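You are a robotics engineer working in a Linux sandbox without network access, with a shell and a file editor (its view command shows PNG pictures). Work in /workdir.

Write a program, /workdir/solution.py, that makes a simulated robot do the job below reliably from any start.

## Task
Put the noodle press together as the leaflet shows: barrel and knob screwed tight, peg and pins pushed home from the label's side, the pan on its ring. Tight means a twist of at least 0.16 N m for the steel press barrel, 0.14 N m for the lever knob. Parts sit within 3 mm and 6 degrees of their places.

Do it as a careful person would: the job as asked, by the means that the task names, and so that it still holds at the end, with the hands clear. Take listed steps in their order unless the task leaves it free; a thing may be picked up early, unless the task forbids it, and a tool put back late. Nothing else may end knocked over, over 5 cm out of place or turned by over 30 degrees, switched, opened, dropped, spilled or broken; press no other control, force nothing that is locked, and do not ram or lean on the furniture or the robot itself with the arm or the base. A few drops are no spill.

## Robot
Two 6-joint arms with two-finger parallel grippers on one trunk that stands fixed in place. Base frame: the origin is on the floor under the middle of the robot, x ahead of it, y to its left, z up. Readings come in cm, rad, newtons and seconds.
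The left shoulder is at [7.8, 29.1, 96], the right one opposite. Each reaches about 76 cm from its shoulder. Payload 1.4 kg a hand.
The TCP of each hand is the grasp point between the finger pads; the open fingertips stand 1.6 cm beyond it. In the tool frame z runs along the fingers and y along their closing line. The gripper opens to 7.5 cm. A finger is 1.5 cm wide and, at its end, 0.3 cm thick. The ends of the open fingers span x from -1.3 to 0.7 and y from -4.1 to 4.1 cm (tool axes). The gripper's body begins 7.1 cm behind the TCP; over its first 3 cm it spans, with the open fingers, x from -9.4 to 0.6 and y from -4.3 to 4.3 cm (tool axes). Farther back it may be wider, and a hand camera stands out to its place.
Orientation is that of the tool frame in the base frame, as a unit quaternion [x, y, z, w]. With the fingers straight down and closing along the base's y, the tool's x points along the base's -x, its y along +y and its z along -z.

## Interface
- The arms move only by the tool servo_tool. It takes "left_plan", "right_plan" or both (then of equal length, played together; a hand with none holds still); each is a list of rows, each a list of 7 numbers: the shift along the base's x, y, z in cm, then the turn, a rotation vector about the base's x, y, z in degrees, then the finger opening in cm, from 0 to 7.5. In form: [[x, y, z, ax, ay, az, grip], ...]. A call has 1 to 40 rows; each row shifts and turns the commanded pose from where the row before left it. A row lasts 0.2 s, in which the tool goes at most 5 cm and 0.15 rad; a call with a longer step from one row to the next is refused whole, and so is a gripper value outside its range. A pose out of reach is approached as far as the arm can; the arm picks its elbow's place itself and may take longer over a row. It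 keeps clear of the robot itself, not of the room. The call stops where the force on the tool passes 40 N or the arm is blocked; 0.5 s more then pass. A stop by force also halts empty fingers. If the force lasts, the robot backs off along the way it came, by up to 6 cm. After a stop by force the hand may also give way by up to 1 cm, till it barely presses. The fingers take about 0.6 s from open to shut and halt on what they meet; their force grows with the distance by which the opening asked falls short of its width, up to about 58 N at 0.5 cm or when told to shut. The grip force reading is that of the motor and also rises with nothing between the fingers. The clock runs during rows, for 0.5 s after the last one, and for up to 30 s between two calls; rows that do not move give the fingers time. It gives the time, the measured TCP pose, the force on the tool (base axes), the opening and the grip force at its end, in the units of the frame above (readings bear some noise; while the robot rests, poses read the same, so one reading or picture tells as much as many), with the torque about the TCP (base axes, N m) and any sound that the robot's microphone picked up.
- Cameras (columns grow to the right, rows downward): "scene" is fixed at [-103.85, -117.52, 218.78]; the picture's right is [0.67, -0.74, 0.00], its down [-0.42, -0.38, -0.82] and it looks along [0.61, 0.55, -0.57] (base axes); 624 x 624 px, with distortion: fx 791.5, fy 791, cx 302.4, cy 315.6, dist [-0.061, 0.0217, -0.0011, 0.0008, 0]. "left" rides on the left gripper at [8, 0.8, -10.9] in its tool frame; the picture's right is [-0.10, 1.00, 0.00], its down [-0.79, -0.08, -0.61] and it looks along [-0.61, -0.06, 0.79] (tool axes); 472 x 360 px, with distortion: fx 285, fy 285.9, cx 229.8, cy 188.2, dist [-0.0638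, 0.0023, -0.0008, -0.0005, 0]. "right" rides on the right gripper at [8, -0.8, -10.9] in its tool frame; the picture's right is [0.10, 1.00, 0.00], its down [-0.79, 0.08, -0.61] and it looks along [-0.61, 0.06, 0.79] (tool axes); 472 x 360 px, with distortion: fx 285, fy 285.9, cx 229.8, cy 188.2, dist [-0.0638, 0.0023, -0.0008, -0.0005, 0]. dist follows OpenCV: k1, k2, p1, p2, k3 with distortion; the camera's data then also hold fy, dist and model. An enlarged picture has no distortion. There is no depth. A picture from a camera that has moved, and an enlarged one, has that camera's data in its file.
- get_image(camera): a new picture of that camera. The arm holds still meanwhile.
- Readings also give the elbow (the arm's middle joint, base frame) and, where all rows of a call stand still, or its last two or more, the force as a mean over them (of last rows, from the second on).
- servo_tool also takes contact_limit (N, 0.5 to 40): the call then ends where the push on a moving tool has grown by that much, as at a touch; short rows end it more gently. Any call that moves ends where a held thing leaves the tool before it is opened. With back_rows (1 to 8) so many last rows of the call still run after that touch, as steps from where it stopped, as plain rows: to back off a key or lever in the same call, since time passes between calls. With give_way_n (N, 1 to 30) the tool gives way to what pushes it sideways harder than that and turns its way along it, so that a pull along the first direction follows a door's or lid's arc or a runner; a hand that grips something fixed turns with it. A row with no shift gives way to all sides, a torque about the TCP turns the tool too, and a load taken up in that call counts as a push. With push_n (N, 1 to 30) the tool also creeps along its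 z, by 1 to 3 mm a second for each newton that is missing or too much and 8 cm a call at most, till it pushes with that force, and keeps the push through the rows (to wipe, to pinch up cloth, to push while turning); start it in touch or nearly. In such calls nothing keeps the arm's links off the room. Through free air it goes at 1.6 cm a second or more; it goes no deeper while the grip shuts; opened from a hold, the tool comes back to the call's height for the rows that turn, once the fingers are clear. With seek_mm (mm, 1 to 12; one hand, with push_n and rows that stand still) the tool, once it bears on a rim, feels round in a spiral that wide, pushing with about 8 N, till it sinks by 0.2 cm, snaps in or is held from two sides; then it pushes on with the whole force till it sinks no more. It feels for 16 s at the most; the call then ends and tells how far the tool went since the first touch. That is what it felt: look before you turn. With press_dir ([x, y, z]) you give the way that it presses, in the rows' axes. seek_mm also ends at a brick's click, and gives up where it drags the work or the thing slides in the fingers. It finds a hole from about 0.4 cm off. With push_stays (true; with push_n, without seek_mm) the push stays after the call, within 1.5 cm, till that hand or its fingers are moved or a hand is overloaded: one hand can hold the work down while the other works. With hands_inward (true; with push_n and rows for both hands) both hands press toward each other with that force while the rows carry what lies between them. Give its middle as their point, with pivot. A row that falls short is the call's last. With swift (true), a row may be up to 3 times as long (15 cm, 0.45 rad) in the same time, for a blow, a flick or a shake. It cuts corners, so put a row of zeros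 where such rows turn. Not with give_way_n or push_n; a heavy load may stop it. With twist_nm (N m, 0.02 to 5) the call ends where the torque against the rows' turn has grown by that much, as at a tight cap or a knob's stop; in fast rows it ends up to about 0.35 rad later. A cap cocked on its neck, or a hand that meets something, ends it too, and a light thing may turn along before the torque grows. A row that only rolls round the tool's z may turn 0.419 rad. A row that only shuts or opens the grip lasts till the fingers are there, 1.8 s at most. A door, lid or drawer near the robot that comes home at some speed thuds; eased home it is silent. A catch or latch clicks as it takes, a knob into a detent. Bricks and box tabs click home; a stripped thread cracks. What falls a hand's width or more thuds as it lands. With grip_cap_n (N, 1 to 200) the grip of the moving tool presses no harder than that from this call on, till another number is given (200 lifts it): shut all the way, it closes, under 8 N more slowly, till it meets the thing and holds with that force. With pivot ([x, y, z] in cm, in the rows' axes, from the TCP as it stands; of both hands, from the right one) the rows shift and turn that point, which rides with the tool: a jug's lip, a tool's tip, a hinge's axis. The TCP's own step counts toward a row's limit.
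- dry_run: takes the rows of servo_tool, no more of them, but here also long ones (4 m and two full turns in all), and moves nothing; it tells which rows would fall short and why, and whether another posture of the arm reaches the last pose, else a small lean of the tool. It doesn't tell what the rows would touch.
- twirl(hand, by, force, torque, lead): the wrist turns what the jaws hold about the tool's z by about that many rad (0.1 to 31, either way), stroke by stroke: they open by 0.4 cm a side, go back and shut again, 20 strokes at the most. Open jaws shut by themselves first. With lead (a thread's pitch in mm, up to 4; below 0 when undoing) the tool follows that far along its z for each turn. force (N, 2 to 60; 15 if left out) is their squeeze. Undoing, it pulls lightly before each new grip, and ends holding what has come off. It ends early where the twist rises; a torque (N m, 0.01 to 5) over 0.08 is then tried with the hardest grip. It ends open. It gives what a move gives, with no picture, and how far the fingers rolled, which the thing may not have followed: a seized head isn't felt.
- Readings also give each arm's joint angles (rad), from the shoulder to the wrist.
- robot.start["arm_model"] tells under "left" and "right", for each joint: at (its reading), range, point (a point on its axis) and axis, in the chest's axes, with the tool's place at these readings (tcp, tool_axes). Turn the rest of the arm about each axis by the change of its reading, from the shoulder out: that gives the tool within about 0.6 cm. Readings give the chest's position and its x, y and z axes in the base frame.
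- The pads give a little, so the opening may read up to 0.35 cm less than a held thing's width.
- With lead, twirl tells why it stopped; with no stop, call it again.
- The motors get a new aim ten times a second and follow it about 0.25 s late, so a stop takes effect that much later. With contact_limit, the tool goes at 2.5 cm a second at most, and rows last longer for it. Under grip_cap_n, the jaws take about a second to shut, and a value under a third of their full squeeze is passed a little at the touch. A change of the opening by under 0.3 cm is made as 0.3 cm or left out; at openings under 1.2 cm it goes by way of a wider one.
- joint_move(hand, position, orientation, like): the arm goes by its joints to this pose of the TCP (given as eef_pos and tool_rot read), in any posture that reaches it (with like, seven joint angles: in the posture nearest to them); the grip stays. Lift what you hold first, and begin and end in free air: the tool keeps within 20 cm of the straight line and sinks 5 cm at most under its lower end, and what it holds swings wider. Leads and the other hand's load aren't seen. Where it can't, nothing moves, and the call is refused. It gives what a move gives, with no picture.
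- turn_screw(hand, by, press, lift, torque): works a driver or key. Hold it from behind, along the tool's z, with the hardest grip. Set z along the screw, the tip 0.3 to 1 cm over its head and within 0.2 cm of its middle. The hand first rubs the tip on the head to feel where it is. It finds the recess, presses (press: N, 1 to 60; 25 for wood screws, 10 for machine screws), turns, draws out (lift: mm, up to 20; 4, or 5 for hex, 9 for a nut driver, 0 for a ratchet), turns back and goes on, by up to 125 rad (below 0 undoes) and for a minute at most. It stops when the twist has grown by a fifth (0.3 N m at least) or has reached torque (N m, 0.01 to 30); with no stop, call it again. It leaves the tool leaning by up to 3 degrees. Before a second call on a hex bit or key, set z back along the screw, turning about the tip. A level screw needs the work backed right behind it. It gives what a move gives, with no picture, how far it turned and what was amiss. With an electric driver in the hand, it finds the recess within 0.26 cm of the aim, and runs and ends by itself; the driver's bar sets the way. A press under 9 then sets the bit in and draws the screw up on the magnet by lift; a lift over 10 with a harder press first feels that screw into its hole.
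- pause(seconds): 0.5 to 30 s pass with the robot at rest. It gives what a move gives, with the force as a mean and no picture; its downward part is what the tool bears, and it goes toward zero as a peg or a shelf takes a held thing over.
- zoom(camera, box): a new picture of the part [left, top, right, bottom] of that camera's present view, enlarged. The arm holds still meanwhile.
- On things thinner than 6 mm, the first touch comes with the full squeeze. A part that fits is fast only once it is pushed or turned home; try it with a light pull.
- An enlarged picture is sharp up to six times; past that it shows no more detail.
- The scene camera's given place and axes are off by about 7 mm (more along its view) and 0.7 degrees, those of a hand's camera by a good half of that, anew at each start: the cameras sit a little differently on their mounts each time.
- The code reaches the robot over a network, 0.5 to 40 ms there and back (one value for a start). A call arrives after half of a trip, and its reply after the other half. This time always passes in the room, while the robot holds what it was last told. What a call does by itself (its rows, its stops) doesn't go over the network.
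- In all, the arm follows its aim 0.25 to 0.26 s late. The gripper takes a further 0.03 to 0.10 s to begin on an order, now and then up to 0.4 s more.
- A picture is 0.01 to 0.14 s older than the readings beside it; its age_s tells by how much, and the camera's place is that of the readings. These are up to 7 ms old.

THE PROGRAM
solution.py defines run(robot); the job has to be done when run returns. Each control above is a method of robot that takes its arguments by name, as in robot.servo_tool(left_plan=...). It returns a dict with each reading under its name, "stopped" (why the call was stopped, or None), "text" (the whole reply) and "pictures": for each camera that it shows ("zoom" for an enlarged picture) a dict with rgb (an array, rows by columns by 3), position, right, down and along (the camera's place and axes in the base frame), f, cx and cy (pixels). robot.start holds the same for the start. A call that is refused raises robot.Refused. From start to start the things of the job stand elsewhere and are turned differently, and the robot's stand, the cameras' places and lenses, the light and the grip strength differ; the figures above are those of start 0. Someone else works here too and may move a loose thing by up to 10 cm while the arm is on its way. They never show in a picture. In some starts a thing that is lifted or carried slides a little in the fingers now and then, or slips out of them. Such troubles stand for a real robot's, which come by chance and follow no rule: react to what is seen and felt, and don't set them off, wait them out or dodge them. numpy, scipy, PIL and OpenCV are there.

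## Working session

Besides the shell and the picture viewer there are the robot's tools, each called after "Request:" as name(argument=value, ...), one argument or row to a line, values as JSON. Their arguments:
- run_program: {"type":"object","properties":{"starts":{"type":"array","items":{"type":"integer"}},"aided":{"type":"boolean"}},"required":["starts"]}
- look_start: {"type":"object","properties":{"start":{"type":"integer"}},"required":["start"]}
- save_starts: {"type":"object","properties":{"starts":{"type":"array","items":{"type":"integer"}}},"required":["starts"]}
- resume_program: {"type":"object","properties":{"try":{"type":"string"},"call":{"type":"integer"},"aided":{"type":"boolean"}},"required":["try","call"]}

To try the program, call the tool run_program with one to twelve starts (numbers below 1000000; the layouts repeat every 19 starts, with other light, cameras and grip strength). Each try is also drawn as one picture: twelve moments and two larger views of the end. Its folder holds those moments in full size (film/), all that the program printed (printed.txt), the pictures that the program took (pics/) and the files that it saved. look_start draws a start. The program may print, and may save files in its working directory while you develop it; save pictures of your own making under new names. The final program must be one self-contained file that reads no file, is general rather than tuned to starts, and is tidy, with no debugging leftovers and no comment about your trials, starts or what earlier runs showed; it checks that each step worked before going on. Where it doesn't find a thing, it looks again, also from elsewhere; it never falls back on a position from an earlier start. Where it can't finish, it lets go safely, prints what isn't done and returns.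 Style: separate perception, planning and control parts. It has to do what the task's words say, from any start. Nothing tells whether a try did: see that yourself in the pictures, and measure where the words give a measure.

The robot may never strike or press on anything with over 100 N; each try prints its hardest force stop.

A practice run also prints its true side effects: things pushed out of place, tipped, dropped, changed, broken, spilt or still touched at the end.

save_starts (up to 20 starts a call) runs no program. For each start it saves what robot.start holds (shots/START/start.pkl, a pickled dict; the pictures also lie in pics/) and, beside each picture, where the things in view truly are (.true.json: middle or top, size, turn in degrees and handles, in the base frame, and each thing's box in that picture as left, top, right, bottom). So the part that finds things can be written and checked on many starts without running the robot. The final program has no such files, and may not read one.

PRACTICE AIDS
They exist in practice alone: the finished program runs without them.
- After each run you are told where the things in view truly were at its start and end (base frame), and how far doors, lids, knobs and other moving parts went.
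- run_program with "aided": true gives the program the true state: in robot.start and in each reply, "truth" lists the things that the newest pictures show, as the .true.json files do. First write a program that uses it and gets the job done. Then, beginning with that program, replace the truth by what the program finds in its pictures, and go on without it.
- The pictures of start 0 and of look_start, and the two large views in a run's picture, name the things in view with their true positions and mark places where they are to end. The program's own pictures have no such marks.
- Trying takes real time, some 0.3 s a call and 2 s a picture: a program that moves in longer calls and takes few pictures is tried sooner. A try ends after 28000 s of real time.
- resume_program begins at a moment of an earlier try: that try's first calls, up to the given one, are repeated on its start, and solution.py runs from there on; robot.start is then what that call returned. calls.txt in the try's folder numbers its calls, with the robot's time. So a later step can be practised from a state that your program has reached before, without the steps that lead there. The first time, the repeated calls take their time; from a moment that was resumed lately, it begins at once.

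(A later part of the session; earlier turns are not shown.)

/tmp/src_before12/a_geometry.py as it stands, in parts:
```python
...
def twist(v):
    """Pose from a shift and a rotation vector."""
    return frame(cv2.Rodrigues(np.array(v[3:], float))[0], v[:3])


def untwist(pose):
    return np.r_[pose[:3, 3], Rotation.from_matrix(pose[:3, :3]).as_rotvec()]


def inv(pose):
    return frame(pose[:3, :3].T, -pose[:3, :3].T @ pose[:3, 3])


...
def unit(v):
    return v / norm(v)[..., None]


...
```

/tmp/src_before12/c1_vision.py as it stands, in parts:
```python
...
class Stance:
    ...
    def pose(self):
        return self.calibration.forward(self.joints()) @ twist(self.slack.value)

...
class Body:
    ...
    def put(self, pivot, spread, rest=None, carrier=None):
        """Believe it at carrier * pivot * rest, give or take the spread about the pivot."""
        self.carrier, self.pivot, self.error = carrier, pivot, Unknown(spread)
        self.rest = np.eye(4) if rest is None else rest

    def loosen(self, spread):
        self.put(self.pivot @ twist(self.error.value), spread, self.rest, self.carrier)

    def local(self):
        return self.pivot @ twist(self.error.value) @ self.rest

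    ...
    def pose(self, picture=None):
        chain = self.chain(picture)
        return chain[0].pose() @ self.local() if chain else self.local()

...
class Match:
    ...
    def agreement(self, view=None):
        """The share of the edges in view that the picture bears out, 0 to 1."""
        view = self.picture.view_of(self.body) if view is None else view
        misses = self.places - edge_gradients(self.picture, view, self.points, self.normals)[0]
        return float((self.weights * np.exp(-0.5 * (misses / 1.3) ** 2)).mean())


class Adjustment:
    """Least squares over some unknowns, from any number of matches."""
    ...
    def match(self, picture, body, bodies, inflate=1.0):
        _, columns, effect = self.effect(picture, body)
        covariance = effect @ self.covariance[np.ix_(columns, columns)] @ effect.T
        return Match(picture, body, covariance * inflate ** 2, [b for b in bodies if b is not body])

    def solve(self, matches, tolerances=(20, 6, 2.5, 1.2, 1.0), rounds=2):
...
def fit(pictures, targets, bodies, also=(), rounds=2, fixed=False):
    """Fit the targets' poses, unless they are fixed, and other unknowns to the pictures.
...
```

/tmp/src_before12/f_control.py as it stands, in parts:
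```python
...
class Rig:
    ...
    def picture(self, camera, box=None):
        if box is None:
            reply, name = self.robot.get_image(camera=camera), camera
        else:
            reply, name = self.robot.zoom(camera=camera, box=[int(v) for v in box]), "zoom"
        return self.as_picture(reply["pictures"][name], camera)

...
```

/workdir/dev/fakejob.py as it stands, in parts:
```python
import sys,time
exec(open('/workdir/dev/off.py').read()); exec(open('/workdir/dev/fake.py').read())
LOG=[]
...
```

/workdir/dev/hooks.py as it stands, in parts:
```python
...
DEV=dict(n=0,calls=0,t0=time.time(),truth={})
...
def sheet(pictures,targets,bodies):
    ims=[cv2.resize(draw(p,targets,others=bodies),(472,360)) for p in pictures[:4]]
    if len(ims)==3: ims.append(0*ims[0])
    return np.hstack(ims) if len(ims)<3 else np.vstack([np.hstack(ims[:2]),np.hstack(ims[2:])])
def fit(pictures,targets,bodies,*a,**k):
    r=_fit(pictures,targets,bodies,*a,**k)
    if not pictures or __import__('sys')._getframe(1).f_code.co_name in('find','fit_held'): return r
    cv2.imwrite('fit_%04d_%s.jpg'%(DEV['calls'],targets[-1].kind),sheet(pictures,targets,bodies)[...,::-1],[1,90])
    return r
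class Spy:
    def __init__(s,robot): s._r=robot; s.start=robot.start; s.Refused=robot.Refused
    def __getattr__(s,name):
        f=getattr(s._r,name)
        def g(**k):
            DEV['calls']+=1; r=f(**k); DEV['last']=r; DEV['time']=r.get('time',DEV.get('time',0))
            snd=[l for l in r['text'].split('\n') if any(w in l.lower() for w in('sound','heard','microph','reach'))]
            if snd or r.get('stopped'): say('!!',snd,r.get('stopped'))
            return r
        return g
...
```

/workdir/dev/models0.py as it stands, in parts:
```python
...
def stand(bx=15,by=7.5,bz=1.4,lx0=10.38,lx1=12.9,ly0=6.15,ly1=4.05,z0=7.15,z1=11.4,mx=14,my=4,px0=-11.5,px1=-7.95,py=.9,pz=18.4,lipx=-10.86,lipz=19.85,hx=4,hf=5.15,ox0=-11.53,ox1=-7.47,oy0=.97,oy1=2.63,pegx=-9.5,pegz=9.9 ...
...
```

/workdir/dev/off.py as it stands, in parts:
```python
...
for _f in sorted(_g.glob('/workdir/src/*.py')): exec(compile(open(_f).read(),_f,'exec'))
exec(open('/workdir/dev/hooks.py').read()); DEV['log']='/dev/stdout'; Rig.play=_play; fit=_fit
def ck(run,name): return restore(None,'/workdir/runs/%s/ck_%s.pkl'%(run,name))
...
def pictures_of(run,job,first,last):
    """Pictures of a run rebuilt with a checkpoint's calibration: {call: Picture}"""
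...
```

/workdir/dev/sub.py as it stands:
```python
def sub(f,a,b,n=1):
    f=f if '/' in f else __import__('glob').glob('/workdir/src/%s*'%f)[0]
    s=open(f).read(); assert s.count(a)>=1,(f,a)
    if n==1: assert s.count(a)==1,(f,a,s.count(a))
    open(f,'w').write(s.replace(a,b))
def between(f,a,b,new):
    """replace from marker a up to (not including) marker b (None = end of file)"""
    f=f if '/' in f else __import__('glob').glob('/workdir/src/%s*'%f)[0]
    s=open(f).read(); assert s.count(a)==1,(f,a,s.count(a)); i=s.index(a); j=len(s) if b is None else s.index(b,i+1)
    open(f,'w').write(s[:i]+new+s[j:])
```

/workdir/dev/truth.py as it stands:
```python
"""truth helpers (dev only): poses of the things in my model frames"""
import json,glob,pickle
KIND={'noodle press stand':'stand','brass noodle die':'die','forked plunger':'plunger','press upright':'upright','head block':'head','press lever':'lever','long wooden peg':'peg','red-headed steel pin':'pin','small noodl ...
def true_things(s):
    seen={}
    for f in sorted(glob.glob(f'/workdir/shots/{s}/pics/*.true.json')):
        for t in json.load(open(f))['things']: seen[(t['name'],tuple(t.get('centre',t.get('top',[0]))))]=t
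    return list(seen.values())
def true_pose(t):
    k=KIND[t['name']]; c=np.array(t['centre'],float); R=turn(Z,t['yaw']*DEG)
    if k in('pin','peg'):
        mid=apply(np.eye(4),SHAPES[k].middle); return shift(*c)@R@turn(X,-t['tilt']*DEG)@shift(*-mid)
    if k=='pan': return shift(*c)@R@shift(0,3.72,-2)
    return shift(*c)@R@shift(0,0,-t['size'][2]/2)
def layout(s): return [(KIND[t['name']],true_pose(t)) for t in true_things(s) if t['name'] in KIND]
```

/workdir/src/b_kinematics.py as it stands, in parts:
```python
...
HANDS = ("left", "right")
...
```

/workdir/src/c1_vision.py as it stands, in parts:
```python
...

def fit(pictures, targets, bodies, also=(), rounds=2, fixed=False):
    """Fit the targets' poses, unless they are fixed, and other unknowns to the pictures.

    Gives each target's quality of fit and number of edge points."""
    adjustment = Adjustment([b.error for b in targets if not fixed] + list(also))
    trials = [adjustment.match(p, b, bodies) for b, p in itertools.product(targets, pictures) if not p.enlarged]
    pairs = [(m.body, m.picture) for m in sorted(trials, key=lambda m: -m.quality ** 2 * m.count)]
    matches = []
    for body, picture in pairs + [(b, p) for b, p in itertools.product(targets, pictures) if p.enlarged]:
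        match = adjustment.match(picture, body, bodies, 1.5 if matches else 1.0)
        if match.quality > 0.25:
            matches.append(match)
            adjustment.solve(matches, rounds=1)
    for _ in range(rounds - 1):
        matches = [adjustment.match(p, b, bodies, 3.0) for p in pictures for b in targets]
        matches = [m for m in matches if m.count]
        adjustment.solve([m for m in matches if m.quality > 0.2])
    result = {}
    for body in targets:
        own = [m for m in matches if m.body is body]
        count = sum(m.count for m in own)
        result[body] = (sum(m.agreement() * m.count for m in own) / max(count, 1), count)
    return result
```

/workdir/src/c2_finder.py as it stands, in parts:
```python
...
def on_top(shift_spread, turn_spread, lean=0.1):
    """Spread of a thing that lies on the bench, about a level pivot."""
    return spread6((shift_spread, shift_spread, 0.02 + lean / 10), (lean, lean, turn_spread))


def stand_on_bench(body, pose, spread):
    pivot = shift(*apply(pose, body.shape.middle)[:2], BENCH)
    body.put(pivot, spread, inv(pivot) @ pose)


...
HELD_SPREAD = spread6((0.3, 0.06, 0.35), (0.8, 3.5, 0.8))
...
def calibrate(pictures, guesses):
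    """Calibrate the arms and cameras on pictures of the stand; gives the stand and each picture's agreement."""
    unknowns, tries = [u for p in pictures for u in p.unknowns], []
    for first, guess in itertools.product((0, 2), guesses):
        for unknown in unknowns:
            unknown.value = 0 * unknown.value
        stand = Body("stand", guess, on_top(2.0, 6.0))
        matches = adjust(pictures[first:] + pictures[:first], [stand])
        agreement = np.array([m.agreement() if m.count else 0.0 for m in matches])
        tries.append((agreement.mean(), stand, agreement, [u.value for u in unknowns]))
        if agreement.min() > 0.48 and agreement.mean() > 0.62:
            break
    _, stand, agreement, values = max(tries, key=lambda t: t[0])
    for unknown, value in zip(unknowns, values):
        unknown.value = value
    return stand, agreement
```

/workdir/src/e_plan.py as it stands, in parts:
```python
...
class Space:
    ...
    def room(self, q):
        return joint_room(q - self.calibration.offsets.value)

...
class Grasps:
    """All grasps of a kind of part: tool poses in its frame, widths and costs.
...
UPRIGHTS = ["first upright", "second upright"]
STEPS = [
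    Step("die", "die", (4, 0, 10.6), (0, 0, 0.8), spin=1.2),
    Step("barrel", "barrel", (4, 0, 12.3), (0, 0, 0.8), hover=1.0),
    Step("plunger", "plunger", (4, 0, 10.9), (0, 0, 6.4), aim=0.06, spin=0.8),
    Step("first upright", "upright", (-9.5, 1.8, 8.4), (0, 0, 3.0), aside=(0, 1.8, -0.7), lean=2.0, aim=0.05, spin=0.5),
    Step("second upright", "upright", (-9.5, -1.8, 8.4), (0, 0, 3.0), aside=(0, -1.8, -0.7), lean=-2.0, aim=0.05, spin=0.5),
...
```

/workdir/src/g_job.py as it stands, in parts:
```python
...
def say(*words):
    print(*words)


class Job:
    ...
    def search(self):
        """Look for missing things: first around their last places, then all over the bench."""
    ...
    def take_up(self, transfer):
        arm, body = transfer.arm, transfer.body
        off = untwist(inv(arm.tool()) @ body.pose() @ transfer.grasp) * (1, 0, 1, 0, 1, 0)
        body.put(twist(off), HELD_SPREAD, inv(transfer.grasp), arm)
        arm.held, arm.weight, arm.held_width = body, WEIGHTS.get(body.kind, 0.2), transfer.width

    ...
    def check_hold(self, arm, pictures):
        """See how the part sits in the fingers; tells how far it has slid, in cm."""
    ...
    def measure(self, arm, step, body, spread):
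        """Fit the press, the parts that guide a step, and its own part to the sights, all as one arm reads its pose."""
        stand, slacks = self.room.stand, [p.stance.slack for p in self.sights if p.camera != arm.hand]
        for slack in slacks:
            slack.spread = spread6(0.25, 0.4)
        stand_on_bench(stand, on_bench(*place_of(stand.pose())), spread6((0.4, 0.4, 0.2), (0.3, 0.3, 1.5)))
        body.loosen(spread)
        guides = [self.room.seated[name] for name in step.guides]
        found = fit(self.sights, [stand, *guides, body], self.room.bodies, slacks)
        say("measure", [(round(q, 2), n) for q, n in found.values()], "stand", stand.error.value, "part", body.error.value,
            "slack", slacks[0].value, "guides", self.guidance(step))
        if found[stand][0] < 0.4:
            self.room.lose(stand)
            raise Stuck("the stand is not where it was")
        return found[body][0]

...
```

View /tmp/v.png

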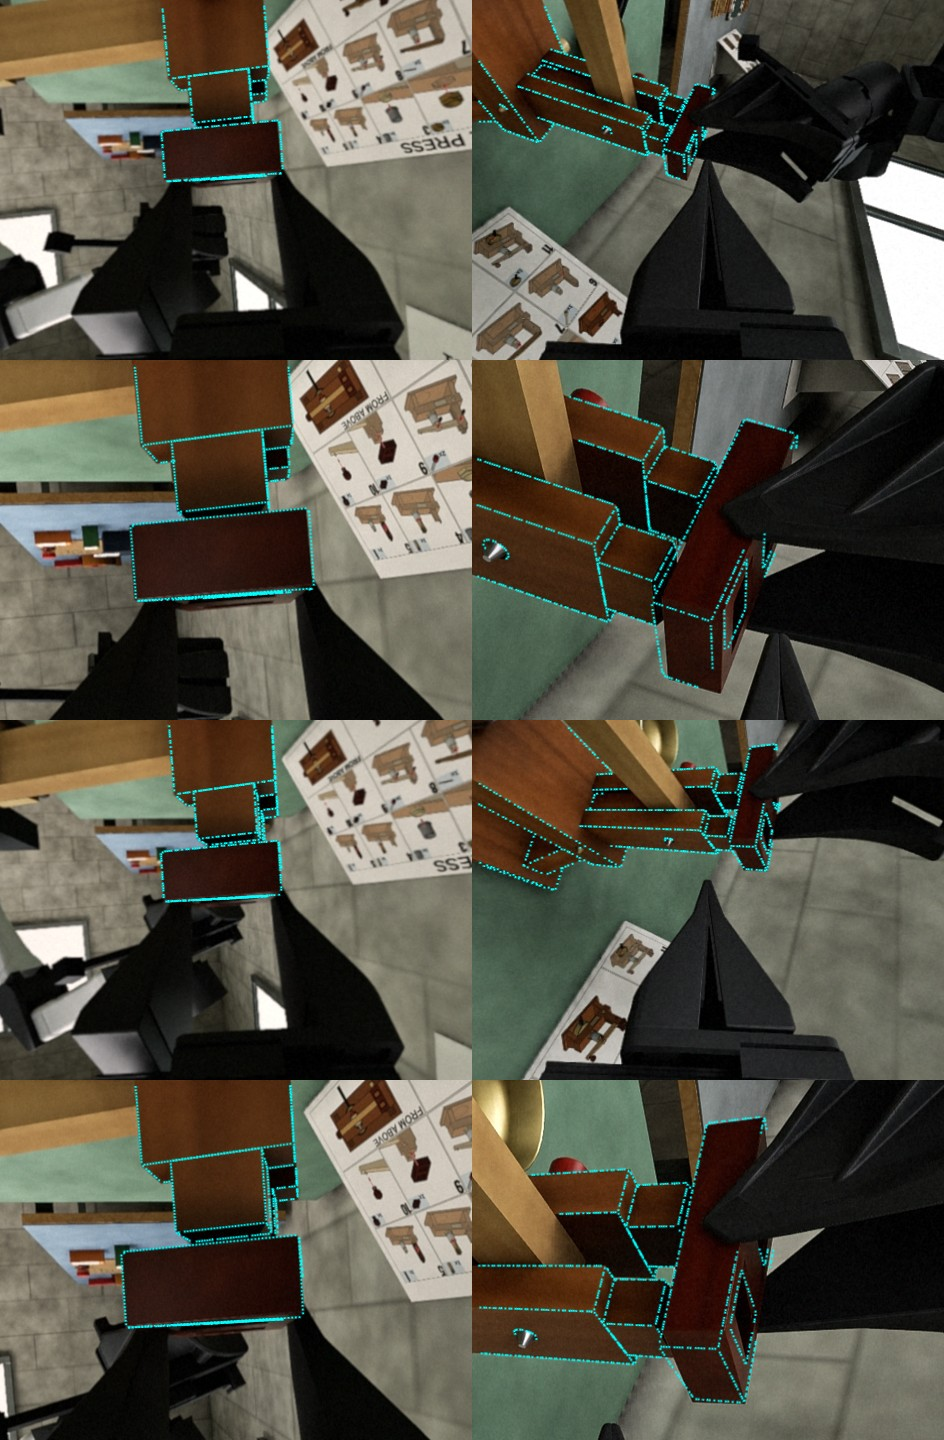

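```bash
cd /workdir && for r in runs/039*; do grep -A14 "fetch head" $r/log.txt | grep -m1 "hold head\|SLID head" | sed 's/  */ /g;s/0\././g' | cut -c1-110; done; bash dev/lg.sh 039_start78 895 950 'measure|hold|inspect|SLID|grip' 220 | cut -c1-220; sed -n 222,330p src/c1_vision.py; grep -n '"head"' -A4 src/a_geometry.py; grep -n "def head_shape" -A14 src/a_geometry.py
```

```text
[833] hold head .67 .11 [-.05 .01 -.04 .02 -. .01] down [ .76 -. .64]
[872] hold head .6 .21 [ .03 -.03 -.02 .02 .01 .02] down [.63 .02 .78]
[743] hold head .68 .17 [-.02 -.05 .08 .01 .01 .01] down [.77 . .64]
[925] hold head .7 .28 [ .07 -.06 -.26 -. . . ] down [.76 .01 .65]
[895] hold head .64 .13 [ .01 . -.08 .01 .01 -.01] down [.77 .03 .64]
[958] hold head .65 .34 [ .16 . -.26 .01 .01 . ] down [.77 .02 .64]
[866] hold head .53 .43 [ .13 .11 -.3 -.02 . -.01] down [.76 .01 .64]
[895] hold head .68 .28 [ .2 -. -.1 -.01 .01 .01] down [.73 . .69]
[906] hold head .66 .24 [-.15 .05 .01 .01 -.01 -.02] down [.75 . .66]
[962] hold head .65 .24 [ .13 -.07 -.09 .01 .01 . ] down [.76 .02 .65]
[898] grip head left 4.06 [-.22 .3 -.05 . . .]
[906] hold head .66 .24 [-.15 .05 .01 .01 -.01 -.02] down [.75 . .66]
[906] measure [(0.7, 105), (0.59, 722), (0.53, 825), (0.58, 790)] stand [.1 .02 -.02 . -. .] part [.14 .09 .15 -.05 .07 -.01] slack [-.05 -.16 .12 -. . -.] guides [.04 .16 -.01]
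[911] measure [(0.69, 220), (0.59, 1240), (0.52, 1540), (0.56, 1721)] stand [.04 -.09 -.08 . . .] part [.01 .04 -.01 -.02 -. -.01] slack [.11 -.22 -.05 -.01 . -.01] guides [.08 .09 -.01]
[928] hold head .59 .15 [-.04 .05 .06 -.01 . -.] down [.81 .02 .59]
[928] measure [(0.63, 173), (0.62, 503), (0.58, 674), (0.61, 999)] stand [-.09 .15 .01 . . -.01] part [.07 .08 -.12 -.02 . -.01] slack [.07 .05 .08 -.01 . -.01] guides [-.04 .03 -.01]
[933] measure [(0.65, 359), (0.6, 1034), (0.52, 1408), (0.58, 2015)] stand [.01 -.05 .03 . . -.] part [.02 -.03 -.01 -. . -.] slack [.07 .05 . -. -. -.] guides [.02 .01 -.01]
[949] hold head .57 .33 [-.08 -.1 .11 .02 . .02] down [.82 .01 .58]
[949] measure [(0.63, 145), (0.63, 522), (0.55, 771), (0.63, 882)] stand [.07 .15 -. . . -.] part [.06 .11 -.11 -.02 -. -.02] slack [.12 .04 .18 -.01 -. -.01] guides [.05 .08 -.01]
    def blocked(self, points, bodies):
        """Which points (camera frame) the robot or the given bodies hide."""
        pose = self.pose()
        solids = [(b.shape, b.pose(self)) for b in bodies]
        if self.stance:
            solids.append((self.gripper, self.stance.pose()))
        balls = [s.balls() for hand, s in self.stances.items() if hand != self.camera]
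        return hidden_from(pose[:3, 3], apply(pose, points), solids, balls)


def hidden_from(eye, points, solids, balls):
    """Which points lie behind posed shapes or behind sets of balls."""
    hidden = np.zeros(len(points), bool)
    ranges = norm(points - eye)
    rays = (points - eye) / ranges[:, None]
    for shape, pose in solids:
        middle = apply(pose, shape.middle) - eye
        near = ~hidden & (middle @ middle - (rays @ middle) ** 2 < (shape.radius + 0.2) ** 2)
        if near.any():
            back = inv(pose)
            hidden[near] = shape.hides(apply(back, eye), apply(back, points[near]), 0.06)
    for centres, radii in balls:
        ahead = rays @ (centres - eye).T
        along = np.clip(ahead, 0, ranges[:, None])
        hidden |= (((centres - eye) ** 2).sum(1) - 2 * along * ahead + along ** 2 < (1.15 * radii + 0.1) ** 2).any(1)
    return hidden


def outline(picture, shape, view, others, most=350):
    """Evenly spread edge points of a shape that are in view: model points and image normals."""
    eye = inv(view)[:3, 3]
    points, tangents = shape.edges(eye)
    seen = apply(view, points)
    pixels = picture.project(seen)
    along = picture.project(seen + Shape.STEP * tangents @ view[:3, :3].T) - pixels
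    share = norm(along) / 3 * ((seen[:, 2] > 2) & (pixels > 5).all(1) & (pixels < picture.size - 6).all(1))
    share *= min(1.0, 2 * most / max(np.minimum(share, 1).sum(), 1))
    keep = np.flatnonzero(np.arange(len(points)) * 0.6180339887 % 1 < share)
    keep = keep[~shape.hides(eye, points[keep], -0.03)]
    keep = keep[~picture.blocked(seen[keep], others)]
    return points[keep], along[keep][:, ::-1] * (1, -1) / norm(along[keep])[:, None]


def edge_gradients(picture, view, points, normals):
    """Places of points along their normals, and how a twist of the body changes them."""
    seen = apply(view, points)
    pull = normals * picture.focal / seen[:, 2:]
    pull = np.c_[pull, -(pull * seen[:, :2]).sum(1) / seen[:, 2]] @ view[:3, :3]
    return (picture.project(seen) * normals).sum(1), np.c_[pull, np.cross(points, pull)]


def search_edges(strength, effect):
    """Cross-entropy search for the standard-normal error that lays most points on edges."""
    _, sizes, axes = np.linalg.svd(effect, full_matrices=False)
    sizes = sizes / np.sqrt(len(effect))
    axes = axes[sizes > 0.6]
    if not len(axes):
        return np.zeros(effect.shape[1])
    effect = (effect @ axes.T).astype(np.float32)
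    reach, rows = strength.shape[1] // 2, np.arange(len(effect))[:, None]
    random = np.random.default_rng(0)
    tries, scale = random.normal(size=(3000, len(axes))) * 1.3, np.full(len(axes), 0.6)
    for blur in np.geomspace(max(sizes[0] / 6, 1.0), 0.8, 5):
        field = np.zeros_like(strength, np.float32)
        for k in range(-int(2.5 * blur), int(2.5 * blur) + 1):
            np.maximum(field, np.roll(strength, k, 1) * np.exp(-0.5 * (k / blur) ** 2), out=field)
        field[:, [0, -1]] = field.mean()
        places = np.clip((effect @ tries.T.astype(np.float32) + reach + 0.5).astype(int), 0, 2 * reach)
        score = field[rows, places].mean(0) - 0.004 * (tries ** 2).sum(1)
        best = tries[np.argsort(-score)[:25]]
        scale = np.minimum(0.75 * scale, 1.5 * blur / sizes[:len(axes)])
        tries = np.vstack([best, np.repeat(best, 36, 0) + random.normal(size=(900, len(axes))) * scale])
    return best[0] @ axes


class Match:
    """The edges of one body in one picture, found within a covariance of its expected view."""

    def __init__(self, picture, body, covariance, others):
        self.picture, self.body = picture, body
        self.quality, self.count = 0.0, 0
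        expected = picture.view_of(body)
        root = np.linalg.cholesky(covariance + np.diag(spread6(0.02, 0.1) ** 2))
        error = np.zeros(6)
        for stage, width in enumerate((None, 2.5, 1.2)):
            view = expected @ twist(root @ error)
            if stage < 2:
                points, normals = outline(picture, body.shape, view, others, 150 if stage == 0 else 350)
            if len(points) < 12:
                return
            places, effect = edge_gradients(picture, view, points, normals)
            effect = effect @ root
            reach = int(np.clip(3 * norm(effect).mean() + 4, 6, 110)) if stage == 0 else 7
            offsets, strength = picture.contrast(picture.project(apply(view, points)), normals, reach, body.kind == "pin")
            if stage == 0:
                error = search_edges(strength, effect)
                continue
            step, rows = np.zeros(6), np.arange(len(points))
            for tolerance in (width, 0.75 * width, 0.6 * width):
                fit = strength * np.exp(-0.5 * ((offsets - (effect @ step)[:, None]) / tolerance) ** 2)
                pick = fit.argmax(1)
                weights, found = fit[rows, pick], offsets[rows, pick]
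                step = np.linalg.solve(effect.T @ (effect * weights[:, None]) + np.eye(6),
                                       effect.T @ (weights * found) - error)
            error = error + step
        self.view, self.count = expected @ twist(root @ error), len(points)
        self.points, self.normals, self.places = points, normals, places + found
        self.weights = strength[rows, pick] * (np.abs(found - effect @ step) < 2.5)
        self.quality = self.agreement(self.view)
297:    "head": head_shape(),
298-    "knob": knob_shape(),
299-    "pan": (Shape().lathe([(4.05, 0), (4.88, 1.08), (5.2, 3.95)], [2], bends=[0, 1])
300-            .box(-0.78, 0.78, -12.38, -5.22, 2.5, 3.65)),
301-    "rest": Shape().box(-7, 7, -2.2, 2.2, 0, 2),
257:def head_shape():
258-    s = Shape().box(-2.1, 2.1, -3.8, 3.8, 0, 1.8, solid=False).box(-2.1, 2.1, -0.85, 0.85, 0, 1.8, edges=False)
259-    for side in (1, -1):
260-        s.box(-2.1, 2.1, side * 2.76, side * 3.8, 0, 1.8, edges=False).box(side * 1.35, side * 2.1, -3.8, 3.8, 0, 1.8, edges=False)
261-    for side, z in itertools.product((1, -1), (0, 1.8)):
262-        s.loop(at_height(oblong(-1.35, 1.35, side * 0.85, side * 2.76), z))
263-    return s
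264-
265-
266-def pin_shape(length, head):
267-    """Origin at the underside of the head."""
268-    tip = length - head
269-    s = Shape().lathe([(0.8, -head), (0.8, 0)], [0, 1], axis=1)
270-    return s.lathe([(0.4, 0), (0.4, tip - 0.55), (0.13, tip)], [2], axis=1)
271-
```

```bash
cd /workdir && sed -n 1,50p src/c1_vision.py; sed -n 70,122p src/c1_vision.py; sed -n 204,221p src/c1_vision.py
```

```text
# ======================================================================================
# Perception 1: fitting the models' edges to pictures
# ======================================================================================

class Unknown:
    """A vector that the pictures are to tell, with a normal prior around zero."""

    def __init__(self, spread):
        self.spread = np.array(spread, float)
        self.value = np.zeros(len(self.spread))


def spread6(shifts, turns):
    """Spreads of a pose from cm and degrees, each a number or one per axis."""
    return np.r_[np.broadcast_to(shifts, 3), np.broadcast_to(turns, 3) * DEG]


class Calibration:
    """What lies between an arm's readings and the true poses of its tool and camera."""

    PLAY = np.array([0.16, 0.07, 0.02, 0.03, 0.07, 0.07]) * DEG

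    def __init__(self, hand):
        self.hand = hand
        self.offsets = Unknown(np.array([1.2, 1.5, 1.5, 2.5, 2.5, 2.5]) * DEG)
        self.footing = Unknown(spread6((0.9, 0.4, 0.5), (0.4, 0.8, 0.05)))
        self.mount = Unknown(spread6(0.35, 0.3))

    def base(self):
        at = frame(origin=arm_base(self.hand))
        return at @ twist(self.footing.value) @ inv(at)

    def forward(self, q):
        return self.base() @ forward(self.hand, q)

    def inverse(self, tools):
        return inverse(self.hand, inv(self.base()) @ tools)

    def balls(self, q, riding):
        centres, radii = arm_balls(self.hand, q, riding)
        return apply(self.base(), centres), radii

    def true_joints(self, read, strain=0.0):
        return read + self.offsets.value + joint_sag(self.hand, read) - self.PLAY * strain

    def read_joints(self, true, strain=0.0):
        return 2 * true - self.true_joints(true, strain)


class Body:
    """A thing of the job. It stands in the room or rides on a carrier: the stand or a hand."""

    def __init__(self, kind, pivot, spread, rest=None):
        self.kind, self.shape = kind, SHAPES[kind]
        self.put(pivot, spread, rest)

    def put(self, pivot, spread, rest=None, carrier=None):
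        """Believe it at carrier * pivot * rest, give or take the spread about the pivot."""
        self.carrier, self.pivot, self.error = carrier, pivot, Unknown(spread)
        self.rest = np.eye(4) if rest is None else rest

    def loosen(self, spread):
        self.put(self.pivot @ twist(self.error.value), spread, self.rest, self.carrier)

    def local(self):
        return self.pivot @ twist(self.error.value) @ self.rest

    def chain(self, picture=None):
        """The carriers, a hand taken as it stood when the picture was made."""
        if self.carrier is None:
            return []
        if isinstance(self.carrier, Body):
            return [self.carrier]
        return [picture.stances[self.carrier.hand] if picture else self.carrier.stance]

    def pose(self, picture=None):
        chain = self.chain(picture)
        return chain[0].pose() @ self.local() if chain else self.local()

    @property
    def unknowns(self):
        return [self.error]

    def is_upset(self):
        return self.pose()[2, 2] < 0.88

    def middle(self):
        return apply(self.pose(), self.shape.middle)


def camera_pose(data):
    u, _, v = np.linalg.svd(np.array([data["right"], data["down"], data["along"]], float).T)
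    return frame(u @ v, data["position"])


# Paints: the hue in degrees, its spread, and the least depth of colour.
HUES = {"green": (-135, 20, 0.08), "yellow": (-82, 17, 0.13), "brown": (-55, 11, 0.15), "red": (-20, 19, 0.15)}


SHINY = (0.2, 2.0, 2.0)


    def contrast(self, pixels, normals, reach, shiny):
        """Along each normal, from -reach to reach: where the edges are and how strong, 0 to 1.

        On a shiny thing brightness hardly counts, as highlights would pass for edges."""
        steps = np.arange(-reach - 2, reach + 3)
        line = pixels[:, None] + steps[:, None] * normals[:, None]
        profile = 0
        for aside in (-2, 0, 2):
            at = (line + aside * normals[:, None, ::-1] * (-1, 1)).astype(np.float32)
            profile = profile + cv2.remap(self.tones(), at, None, cv2.INTER_LINEAR, borderMode=cv2.BORDER_REPLICATE) / 3
        slope = norm((profile[:, 2:] - profile[:, :-2]) * np.float32(SHINY if shiny else 1)) / 2
        before, here, after = slope[:, :-2], slope[:, 1:-1], slope[:, 2:]
        peak = (here > before) & (here >= after)
        places = steps[2:-2] + np.where(peak, 0.5 * (before - after) / np.minimum(before - 2 * here + after, -1e-6), 0)
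        strength = np.maximum(here / (profile[:, 2:-2, 0] + 50) - 0.008, 0) * peak
        return places, strength / (strength + 0.025)
```

```bash
cd /workdir && cat > /tmp/a4.py <<'EOF'
exec(open('/workdir/dev/off.py').read())
import re,sys
def case(run):
    job=ck(run,'fork_pin'); log=open('/workdir/runs/%s/log.txt'%run).read()
    m=list(re.finditer(r'\[(\d+)\] fetch head block left \S+ \[(.*?)\]',log))[-1]; z=np.array(m[2].split(),float)
    c=int(re.search(r'\[(\d+)\] (hold|SLID) head',log[m.end():])[1])
    P=list(pictures_of(run,job,c-3,c).values()); arm=job.arms['left']
    for a,b in ((0,2),(1,3)): P[b].stances=P[a].stances=P[0].stances
    for p in P: p.stance=p.stances[p.camera]; p.unknowns=[p.mount]+p.stance.unknowns
    for h in HANDS: job.arms[h].stance=P[0].stances[h]
    head=[b for b in job.room.bodies if b.kind=='head'][0]; g=Grasps('head',-Z,True); best=[]
    for i in np.flatnonzero((g.poses[:,:3,2]@unit(z)>.9997)&(g.costs<2)):
        head.put(np.eye(4),HELD_SPREAD,inv(g.poses[i]),arm); best.append((fit(P,[head],job.room.bodies)[head][0],i))
    head.put(np.eye(4),HELD_SPREAD,inv(g.poses[max(best)[1]]),arm); arm.held=head
    job.sights=P
    return job,arm,head,P,inv(g.poses[max(best)[1]])
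if __name__=='__main__':
  for s in sys.argv[1:]:
    job,arm,head,P,nom=case('039_start'+s)
    job.check_hold(arm,P); 
    for k in range(2):
        job.measure(arm,STEPS[9],head,HELD_SPREAD); print('   total',untwist(head.local()@inv(nom)))
  cv2.imwrite('/tmp/v.png',sheet(P,[job.room.stand,head]+[job.room.seated[u] for u in UPRIGHTS],job.room.bodies)[...,::-1])
EOF
python3 /tmp/a4.py 75 76 78 | sed 's/  */ /g;s/0\././g'
```

```text
[919] hold head .65 .59 [ .49 -.13 -.1 .01 .01 . ] down [.77 .01 .64]
[919] measure [(.73, 14), (.59, 597), (.53, 798), (.74, 1024)] stand [ .07 -.14 .1 -. . . ] part [-.08 .05 .11 -.01 -. -.01] slack [-.03 -.16 -.24 . -. . ] guides [-.04 -.07 -.01]
[919] measure [(.73, 14), (.59, 597), (.53, 798), (.74, 1021)] stand [ . -.02 .1 -. . . ] part [ . .01 -. -. . -. ] slack [-.05 -.17 -.24 . -. . ] guides [-.05 -.07 -.01]
[852] hold head .52 .46 [ .32 .01 -.25 -.01 .01 -.01] down [.76 .01 .64]
[852] measure [(.67, 204), (.57, 624), (.55, 684), (.74, 1017)] stand [ .25 -.2 .2 . -. .02] part [-.04 -.04 .06 .01 -. .01] slack [ .52 .06 .02 .01 -.01 -.01] guides [.01 .07 . ]
[852] measure [(.67, 204), (.57, 624), (.55, 683), (.74, 1017)] stand [ .01 -.01 .2 . -. -. ] part [-. -. . . -. .] slack [ .52 .07 .02 .01 -.01 -.01] guides [.01 .07 . ]
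[872] hold head .65 .14 [ .02 .1 -.03 .01 -.01 -.02] down [.75 . .66]
[872] measure [(.7, 105), (.58, 722), (.53, 825), (.57, 806)] stand [ .08 .04 -.01 . . .01] part [ .14 .09 .15 -.05 .08 -. ] slack [-.06 -.13 .15 -. . -. ] guides [ .03 .16 -.01]
[872] measure [(.7, 106), (.59, 724), (.53, 821), (.59, 800)] stand [-. -.04 -.02 . . . ] part [ .03 .1 -.04 -.03 . -.02] slack [-.11 -.11 .17 . . . ] guides [ .03 .16 -. ]
 total [ .41 -.09 .01 . .01 -.01]
 total [ .42 -.08 .01 -. .01 -.01]
 total [ .28 -.03 -.19 -. .01 -.01]
 total [ .28 -.03 -.19 -. . -.01]
 total [ .15 .18 .12 -.04 .07 -.02]
 total [ .18 .28 .07 -.07 .07 -.04]
```

```bash
cd /workdir && cat > /tmp/a5.py <<'EOF'
__name__='x'
exec(open('/tmp/a4.py').read())
job,arm,head,P,nom=case('039_start78')
job.check_hold(arm,P); h0=head.local(); s0=job.room.stand.pose()
_m=Adjustment.match
def mm(s,p,b,bs,inflate=1.0):
    m=_m(s,p,b,bs,inflate); print('     ',p.camera[0],int(p.enlarged),b.kind[:4],inflate,round(m.quality,2),m.count,end=';' ); return m
for k in (1,.5,.25,.1):
    head.put(np.eye(4),HELD_SPREAD,h0,arm); stand_on_bench(job.room.stand,s0,on_top(.3,2))
    for p in P: p.stance.slack.value*=0
    for u in UPRIGHTS: job.room.seated[u].error.value*=0
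    Adjustment.match=mm if k==1 else _m
    job.measure(arm,STEPS[9],head,k*HELD_SPREAD); print('   total',k,untwist(head.local()@inv(nom)),flush=True)
cv2.imwrite('/tmp/v.png',sheet(P,[job.room.stand,head]+[job.room.seated[u] for u in UPRIGHTS],job.room.bodies)[...,::-1])
EOF
python3 -u /tmp/a5.py | sed 's/  */ /g;s/0\././g'
```

```text
[872] hold head .65 .14 [ .02 .1 -.03 .01 -.01 -.02] down [.75 . .66]
 l 0 stan 1.0 .0 0; r 0 stan 1.0 .7 120; l 0 upri 1.0 .68 64; r 0 upri 1.0 .59 195; l 0 upri 1.0 .47 175; r 0 upri 1.0 .7 111; l 0 head 1.0 .73 219; r 0 head 1.0 .76 66; l 0 head 1.0 .73 219; r 0 upri 1.5 .59 198; r 0 stan 1.5 .7 104; r 0 upri 1.5 .7 113; l 0 upri 1.5 .46 175; r 0 head 1.5 .47 74; l 0 upri 1.5 .68 75; l 0 stan 1.5 .0 0; l 1 stan 1.5 .0 0; r 1 stan 1.5 .0 0; l 1 upri 1.5 .57 109; r 1 upri 1.5 .6 348; l 1 upri 1.5 .47 290; r 1 upri 1.5 .63 236; l 1 head 1.5 .69 308; r 1 head 1.5 .3 206; l 0 stan 3.0 .0 0; l 0 upri 3.0 .69 72; l 0 upri 3.0 .48 186; l 0 head 3.0 .75 219; r 0 stan 3.0 .7 110; r 0 upri 3.0 .59 198; r 0 upri 3.0 .7 113; r 0 head 3.0 .45 76; l 1 stan 3.0 .0 0; l 1 upri 3.0 .63 107; l 1 upri 3.0 .47 289; l 1 head 3.0 .7 309; r 1 stan 3.0 .0 0; r 1 upri 3.0 .6 349; r 1 upri 3.0 .65 236; r 1 head 3.0 .4 194;[872] measure [(.69, 110), (.59, 726), (.53, 824), (.56, 798)] stand [ .12 -.01 -.01 . . .01] part [ .14 .05 .15 -.03 .08 . ] slack [-.09 -.15 .09 -. .01 -. ] guides [ .05 .13 -.01]
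 total 1 [ .16 .14 .12 -.03 .07 -.01]
[872] measure [(.7, 108), (.58, 728), (.53, 822), (.74, 786)] stand [ .11 -.08 .04 . . .01] part [-.01 -.01 .06 -.01 .01 .01] slack [-.15 -.13 -.02 -. .01 -. ] guides [ .01 .14 -. ]
 total .5 [ .01 .08 .02 -. -. -.01]
[872] measure [(.7, 108), (.58, 727), (.53, 824), (.73, 788)] stand [ .09 -.07 .05 . . .01] part [-.01 -.01 .05 -.01 .01 . ] slack [-.16 -.11 . -. .01 -. ] guides [. .14 . ]
 total .25 [ .01 .09 .02 . -. -.01]
[872] measure [(.7, 108), (.58, 730), (.54, 822), (.71, 787)] stand [ .08 -.05 .06 . . .01] part [-. -. .04 -. . . ] slack [-.18 -.08 .04 -. .01 -. ] guides [. .14 . ]
 total .1 [ .01 .09 .01 .01 -. -.02]
```

View /tmp/v.png

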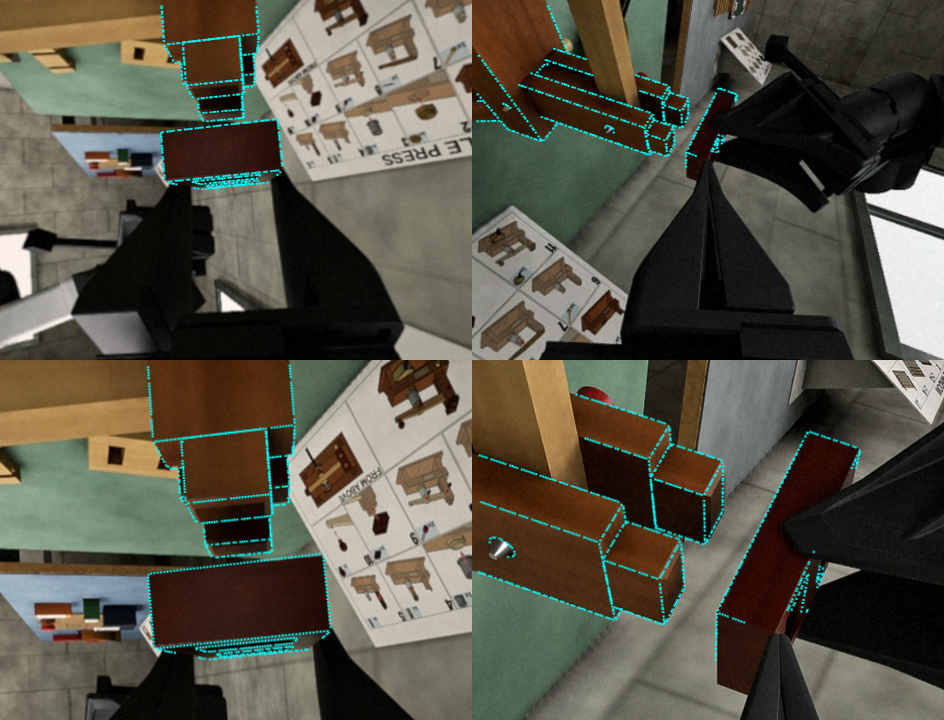

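```bash
cd /workdir && cat > /tmp/e1.py <<'EOF'
exec(open('dev/sub.py').read())
sub('c1', '''def fit(pictures, targets, bodies, also=(), rounds=2, fixed=False):
    """Fit the targets' poses, unless they are fixed, and other unknowns to the pictures.

    Gives''', '''def fit(pictures, targets, bodies, also=(), fixed=False, lead=None):
    """Fit the targets' poses, unless they are fixed, and other unknowns to the pictures, the lead camera's first.

    Gives''')
sub('c1', '''key=lambda m: -m.quality ** 2 * m.count)]''', '''key=lambda m: (m.picture.camera != lead, -m.quality ** 2 * m.count))]''')
sub('c1', '''    for _ in range(rounds - 1):
        matches = [adjustment.match(p, b, bodies, 3.0) for p in pictures for b in targets]
        matches = [m for m in matches if m.count]
        adjustment.solve([m for m in matches if m.quality > 0.2])
''', '''    matches = [adjustment.match(p, b, bodies, 3.0) for p in pictures for b in targets]
    matches = [m for m in matches if m.count]
    adjustment.solve([m for m in matches if m.quality > 0.2])
''')
sub('c1', '''        result[body] = (sum(m.agreement() * m.count for m in own) / max(count, 1), count)
    return result
''', '''        result[body] = (sum(m.agreement() * m.count for m in own) / max(count, 1), count)
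    return result


def fit_jointly(pictures, targets, bodies, also):
    """The best of the fits that begin with either hand's camera, as one view alone may mislead."""
    unknowns, tries = [b.error for b in targets] + list(also), []
    start = [u.value for u in unknowns]
    for lead in (None, *HANDS):
        assign(unknowns, start)
        found = fit(pictures, targets, bodies, also, lead=lead)
        tries.append((sum(quality * count / (count + 100) for quality, count in found.values()), found, [u.value for u in unknowns]))
    say("leads", [round(t[0], 2) for t in tries])
    _, found, values = max(tries, key=lambda t: t[0])
    assign(unknowns, values)
    return found
''')
sub('c1', '''def spread6(''', '''def assign(unknowns, values):
    for unknown, value in zip(unknowns, values):
        unknown.value = value.copy()


def spread6(''')
sub('c1', '''    def loosen(self, spread):
        self.put(self.pivot @ twist(self.error.value), spread, self.rest, self.carrier)
''', '''    def loosen(self, spread):
        """Believe it where it was last seen, give or take a spread; between the pads it can only have slid and swung."""
        kept = self.error.value * (1 if self.carrier is None or isinstance(self.carrier, Body) else ALONG_PADS)
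        self.put(self.pivot @ twist(kept), spread, self.rest, self.carrier)
''')
sub('c1', '''class Body:''', '''ALONG_PADS = np.array([1, 0, 1, 0, 1, 0])


class Body:''')
sub('g_job', '''transfer.grasp) * (1, 0, 1, 0, 1, 0)''', '''transfer.grasp) * ALONG_PADS''')
sub('g_job', '''found = fit(self.sights, [stand, *guides, body], self.room.bodies, slacks)''', '''found = fit_jointly(self.sights, [stand, *guides, body], self.room.bodies, slacks)''')
sub('c2', '''        for unknown in unknowns:
            unknown.value = 0 * unknown.value
''', '''        assign(unknowns, [0 * u.value for u in unknowns])
''')
sub('c2', '''    for unknown, value in zip(unknowns, values):
        unknown.value = value
''', '''    assign(unknowns, values)
''')
s=open('dev/hooks.py').read()
s=s.replace("in('find','fit_held'): return r","in('find','fit_held','fit_jointly'): return r")
s=s.replace("class Spy:","""_joint=fit_jointly
def fit_jointly(pictures,targets,bodies,also):
    r=_joint(pictures,targets,bodies,also)
    if pictures and DEV.get('log')!='/dev/stdout': cv2.imwrite('fit_%04d_%s.jpg'%(DEV['calls'],targets[-1].kind),sheet(pictures,targets,bodies)[...,::-1],[1,90])
    return r
class Spy:""")
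open('dev/hooks.py','w').write(s)
EOF
python3 /tmp/e1.py; grep -n "HELD_SPREAD" src/g_job.py; python3 -u /tmp/a4.py 69 70 72 73 74 75 76 77 78 79 | sed 's/  */ /g;s/0\././g' | grep "leads\|total" | paste - - - - | cut -c1-200
```

```text
207:        body.put(twist(off), HELD_SPREAD, inv(transfer.grasp), arm)
440:                self.measure(arm, step.stages[0], body, HELD_SPREAD)
463:                self.measure(arm, step, arm.held, 0.5 * HELD_SPREAD)
518:        self.measure(arm, step, arm.held, 0.3 * HELD_SPREAD)
672:        self.measure(arm, step, arm.held, HELD_SPREAD)
707:                self.measure(arm, step, arm.held, 0.5 * HELD_SPREAD)
[799] leads [2.07, 2.08, 2.08]	 total [ . .06 -.06 -. -. -.01]	[799] leads [2.08, 2.04, 2.08]	 total [ .01 .06 -.06 -. -. -.01]
[857] leads [1.63, 1.63, 1.63]			Traceback (most recent call last):
  File "/tmp/a4.py", line 22, in <module>
    job.measure(arm,STEPS[9],head,HELD_SPREAD); print('   total',untwist(head.local()@inv(nom)))
    ~~~~~~~~~~~^^^^^^^^^^^^^^^^^^^^^^^^^^^^^^^
  File "/workdir/src/g_job.py", line 419, in measure
    raise Stuck("the stand is not where it was")
Stuck: the stand is not where it was
```

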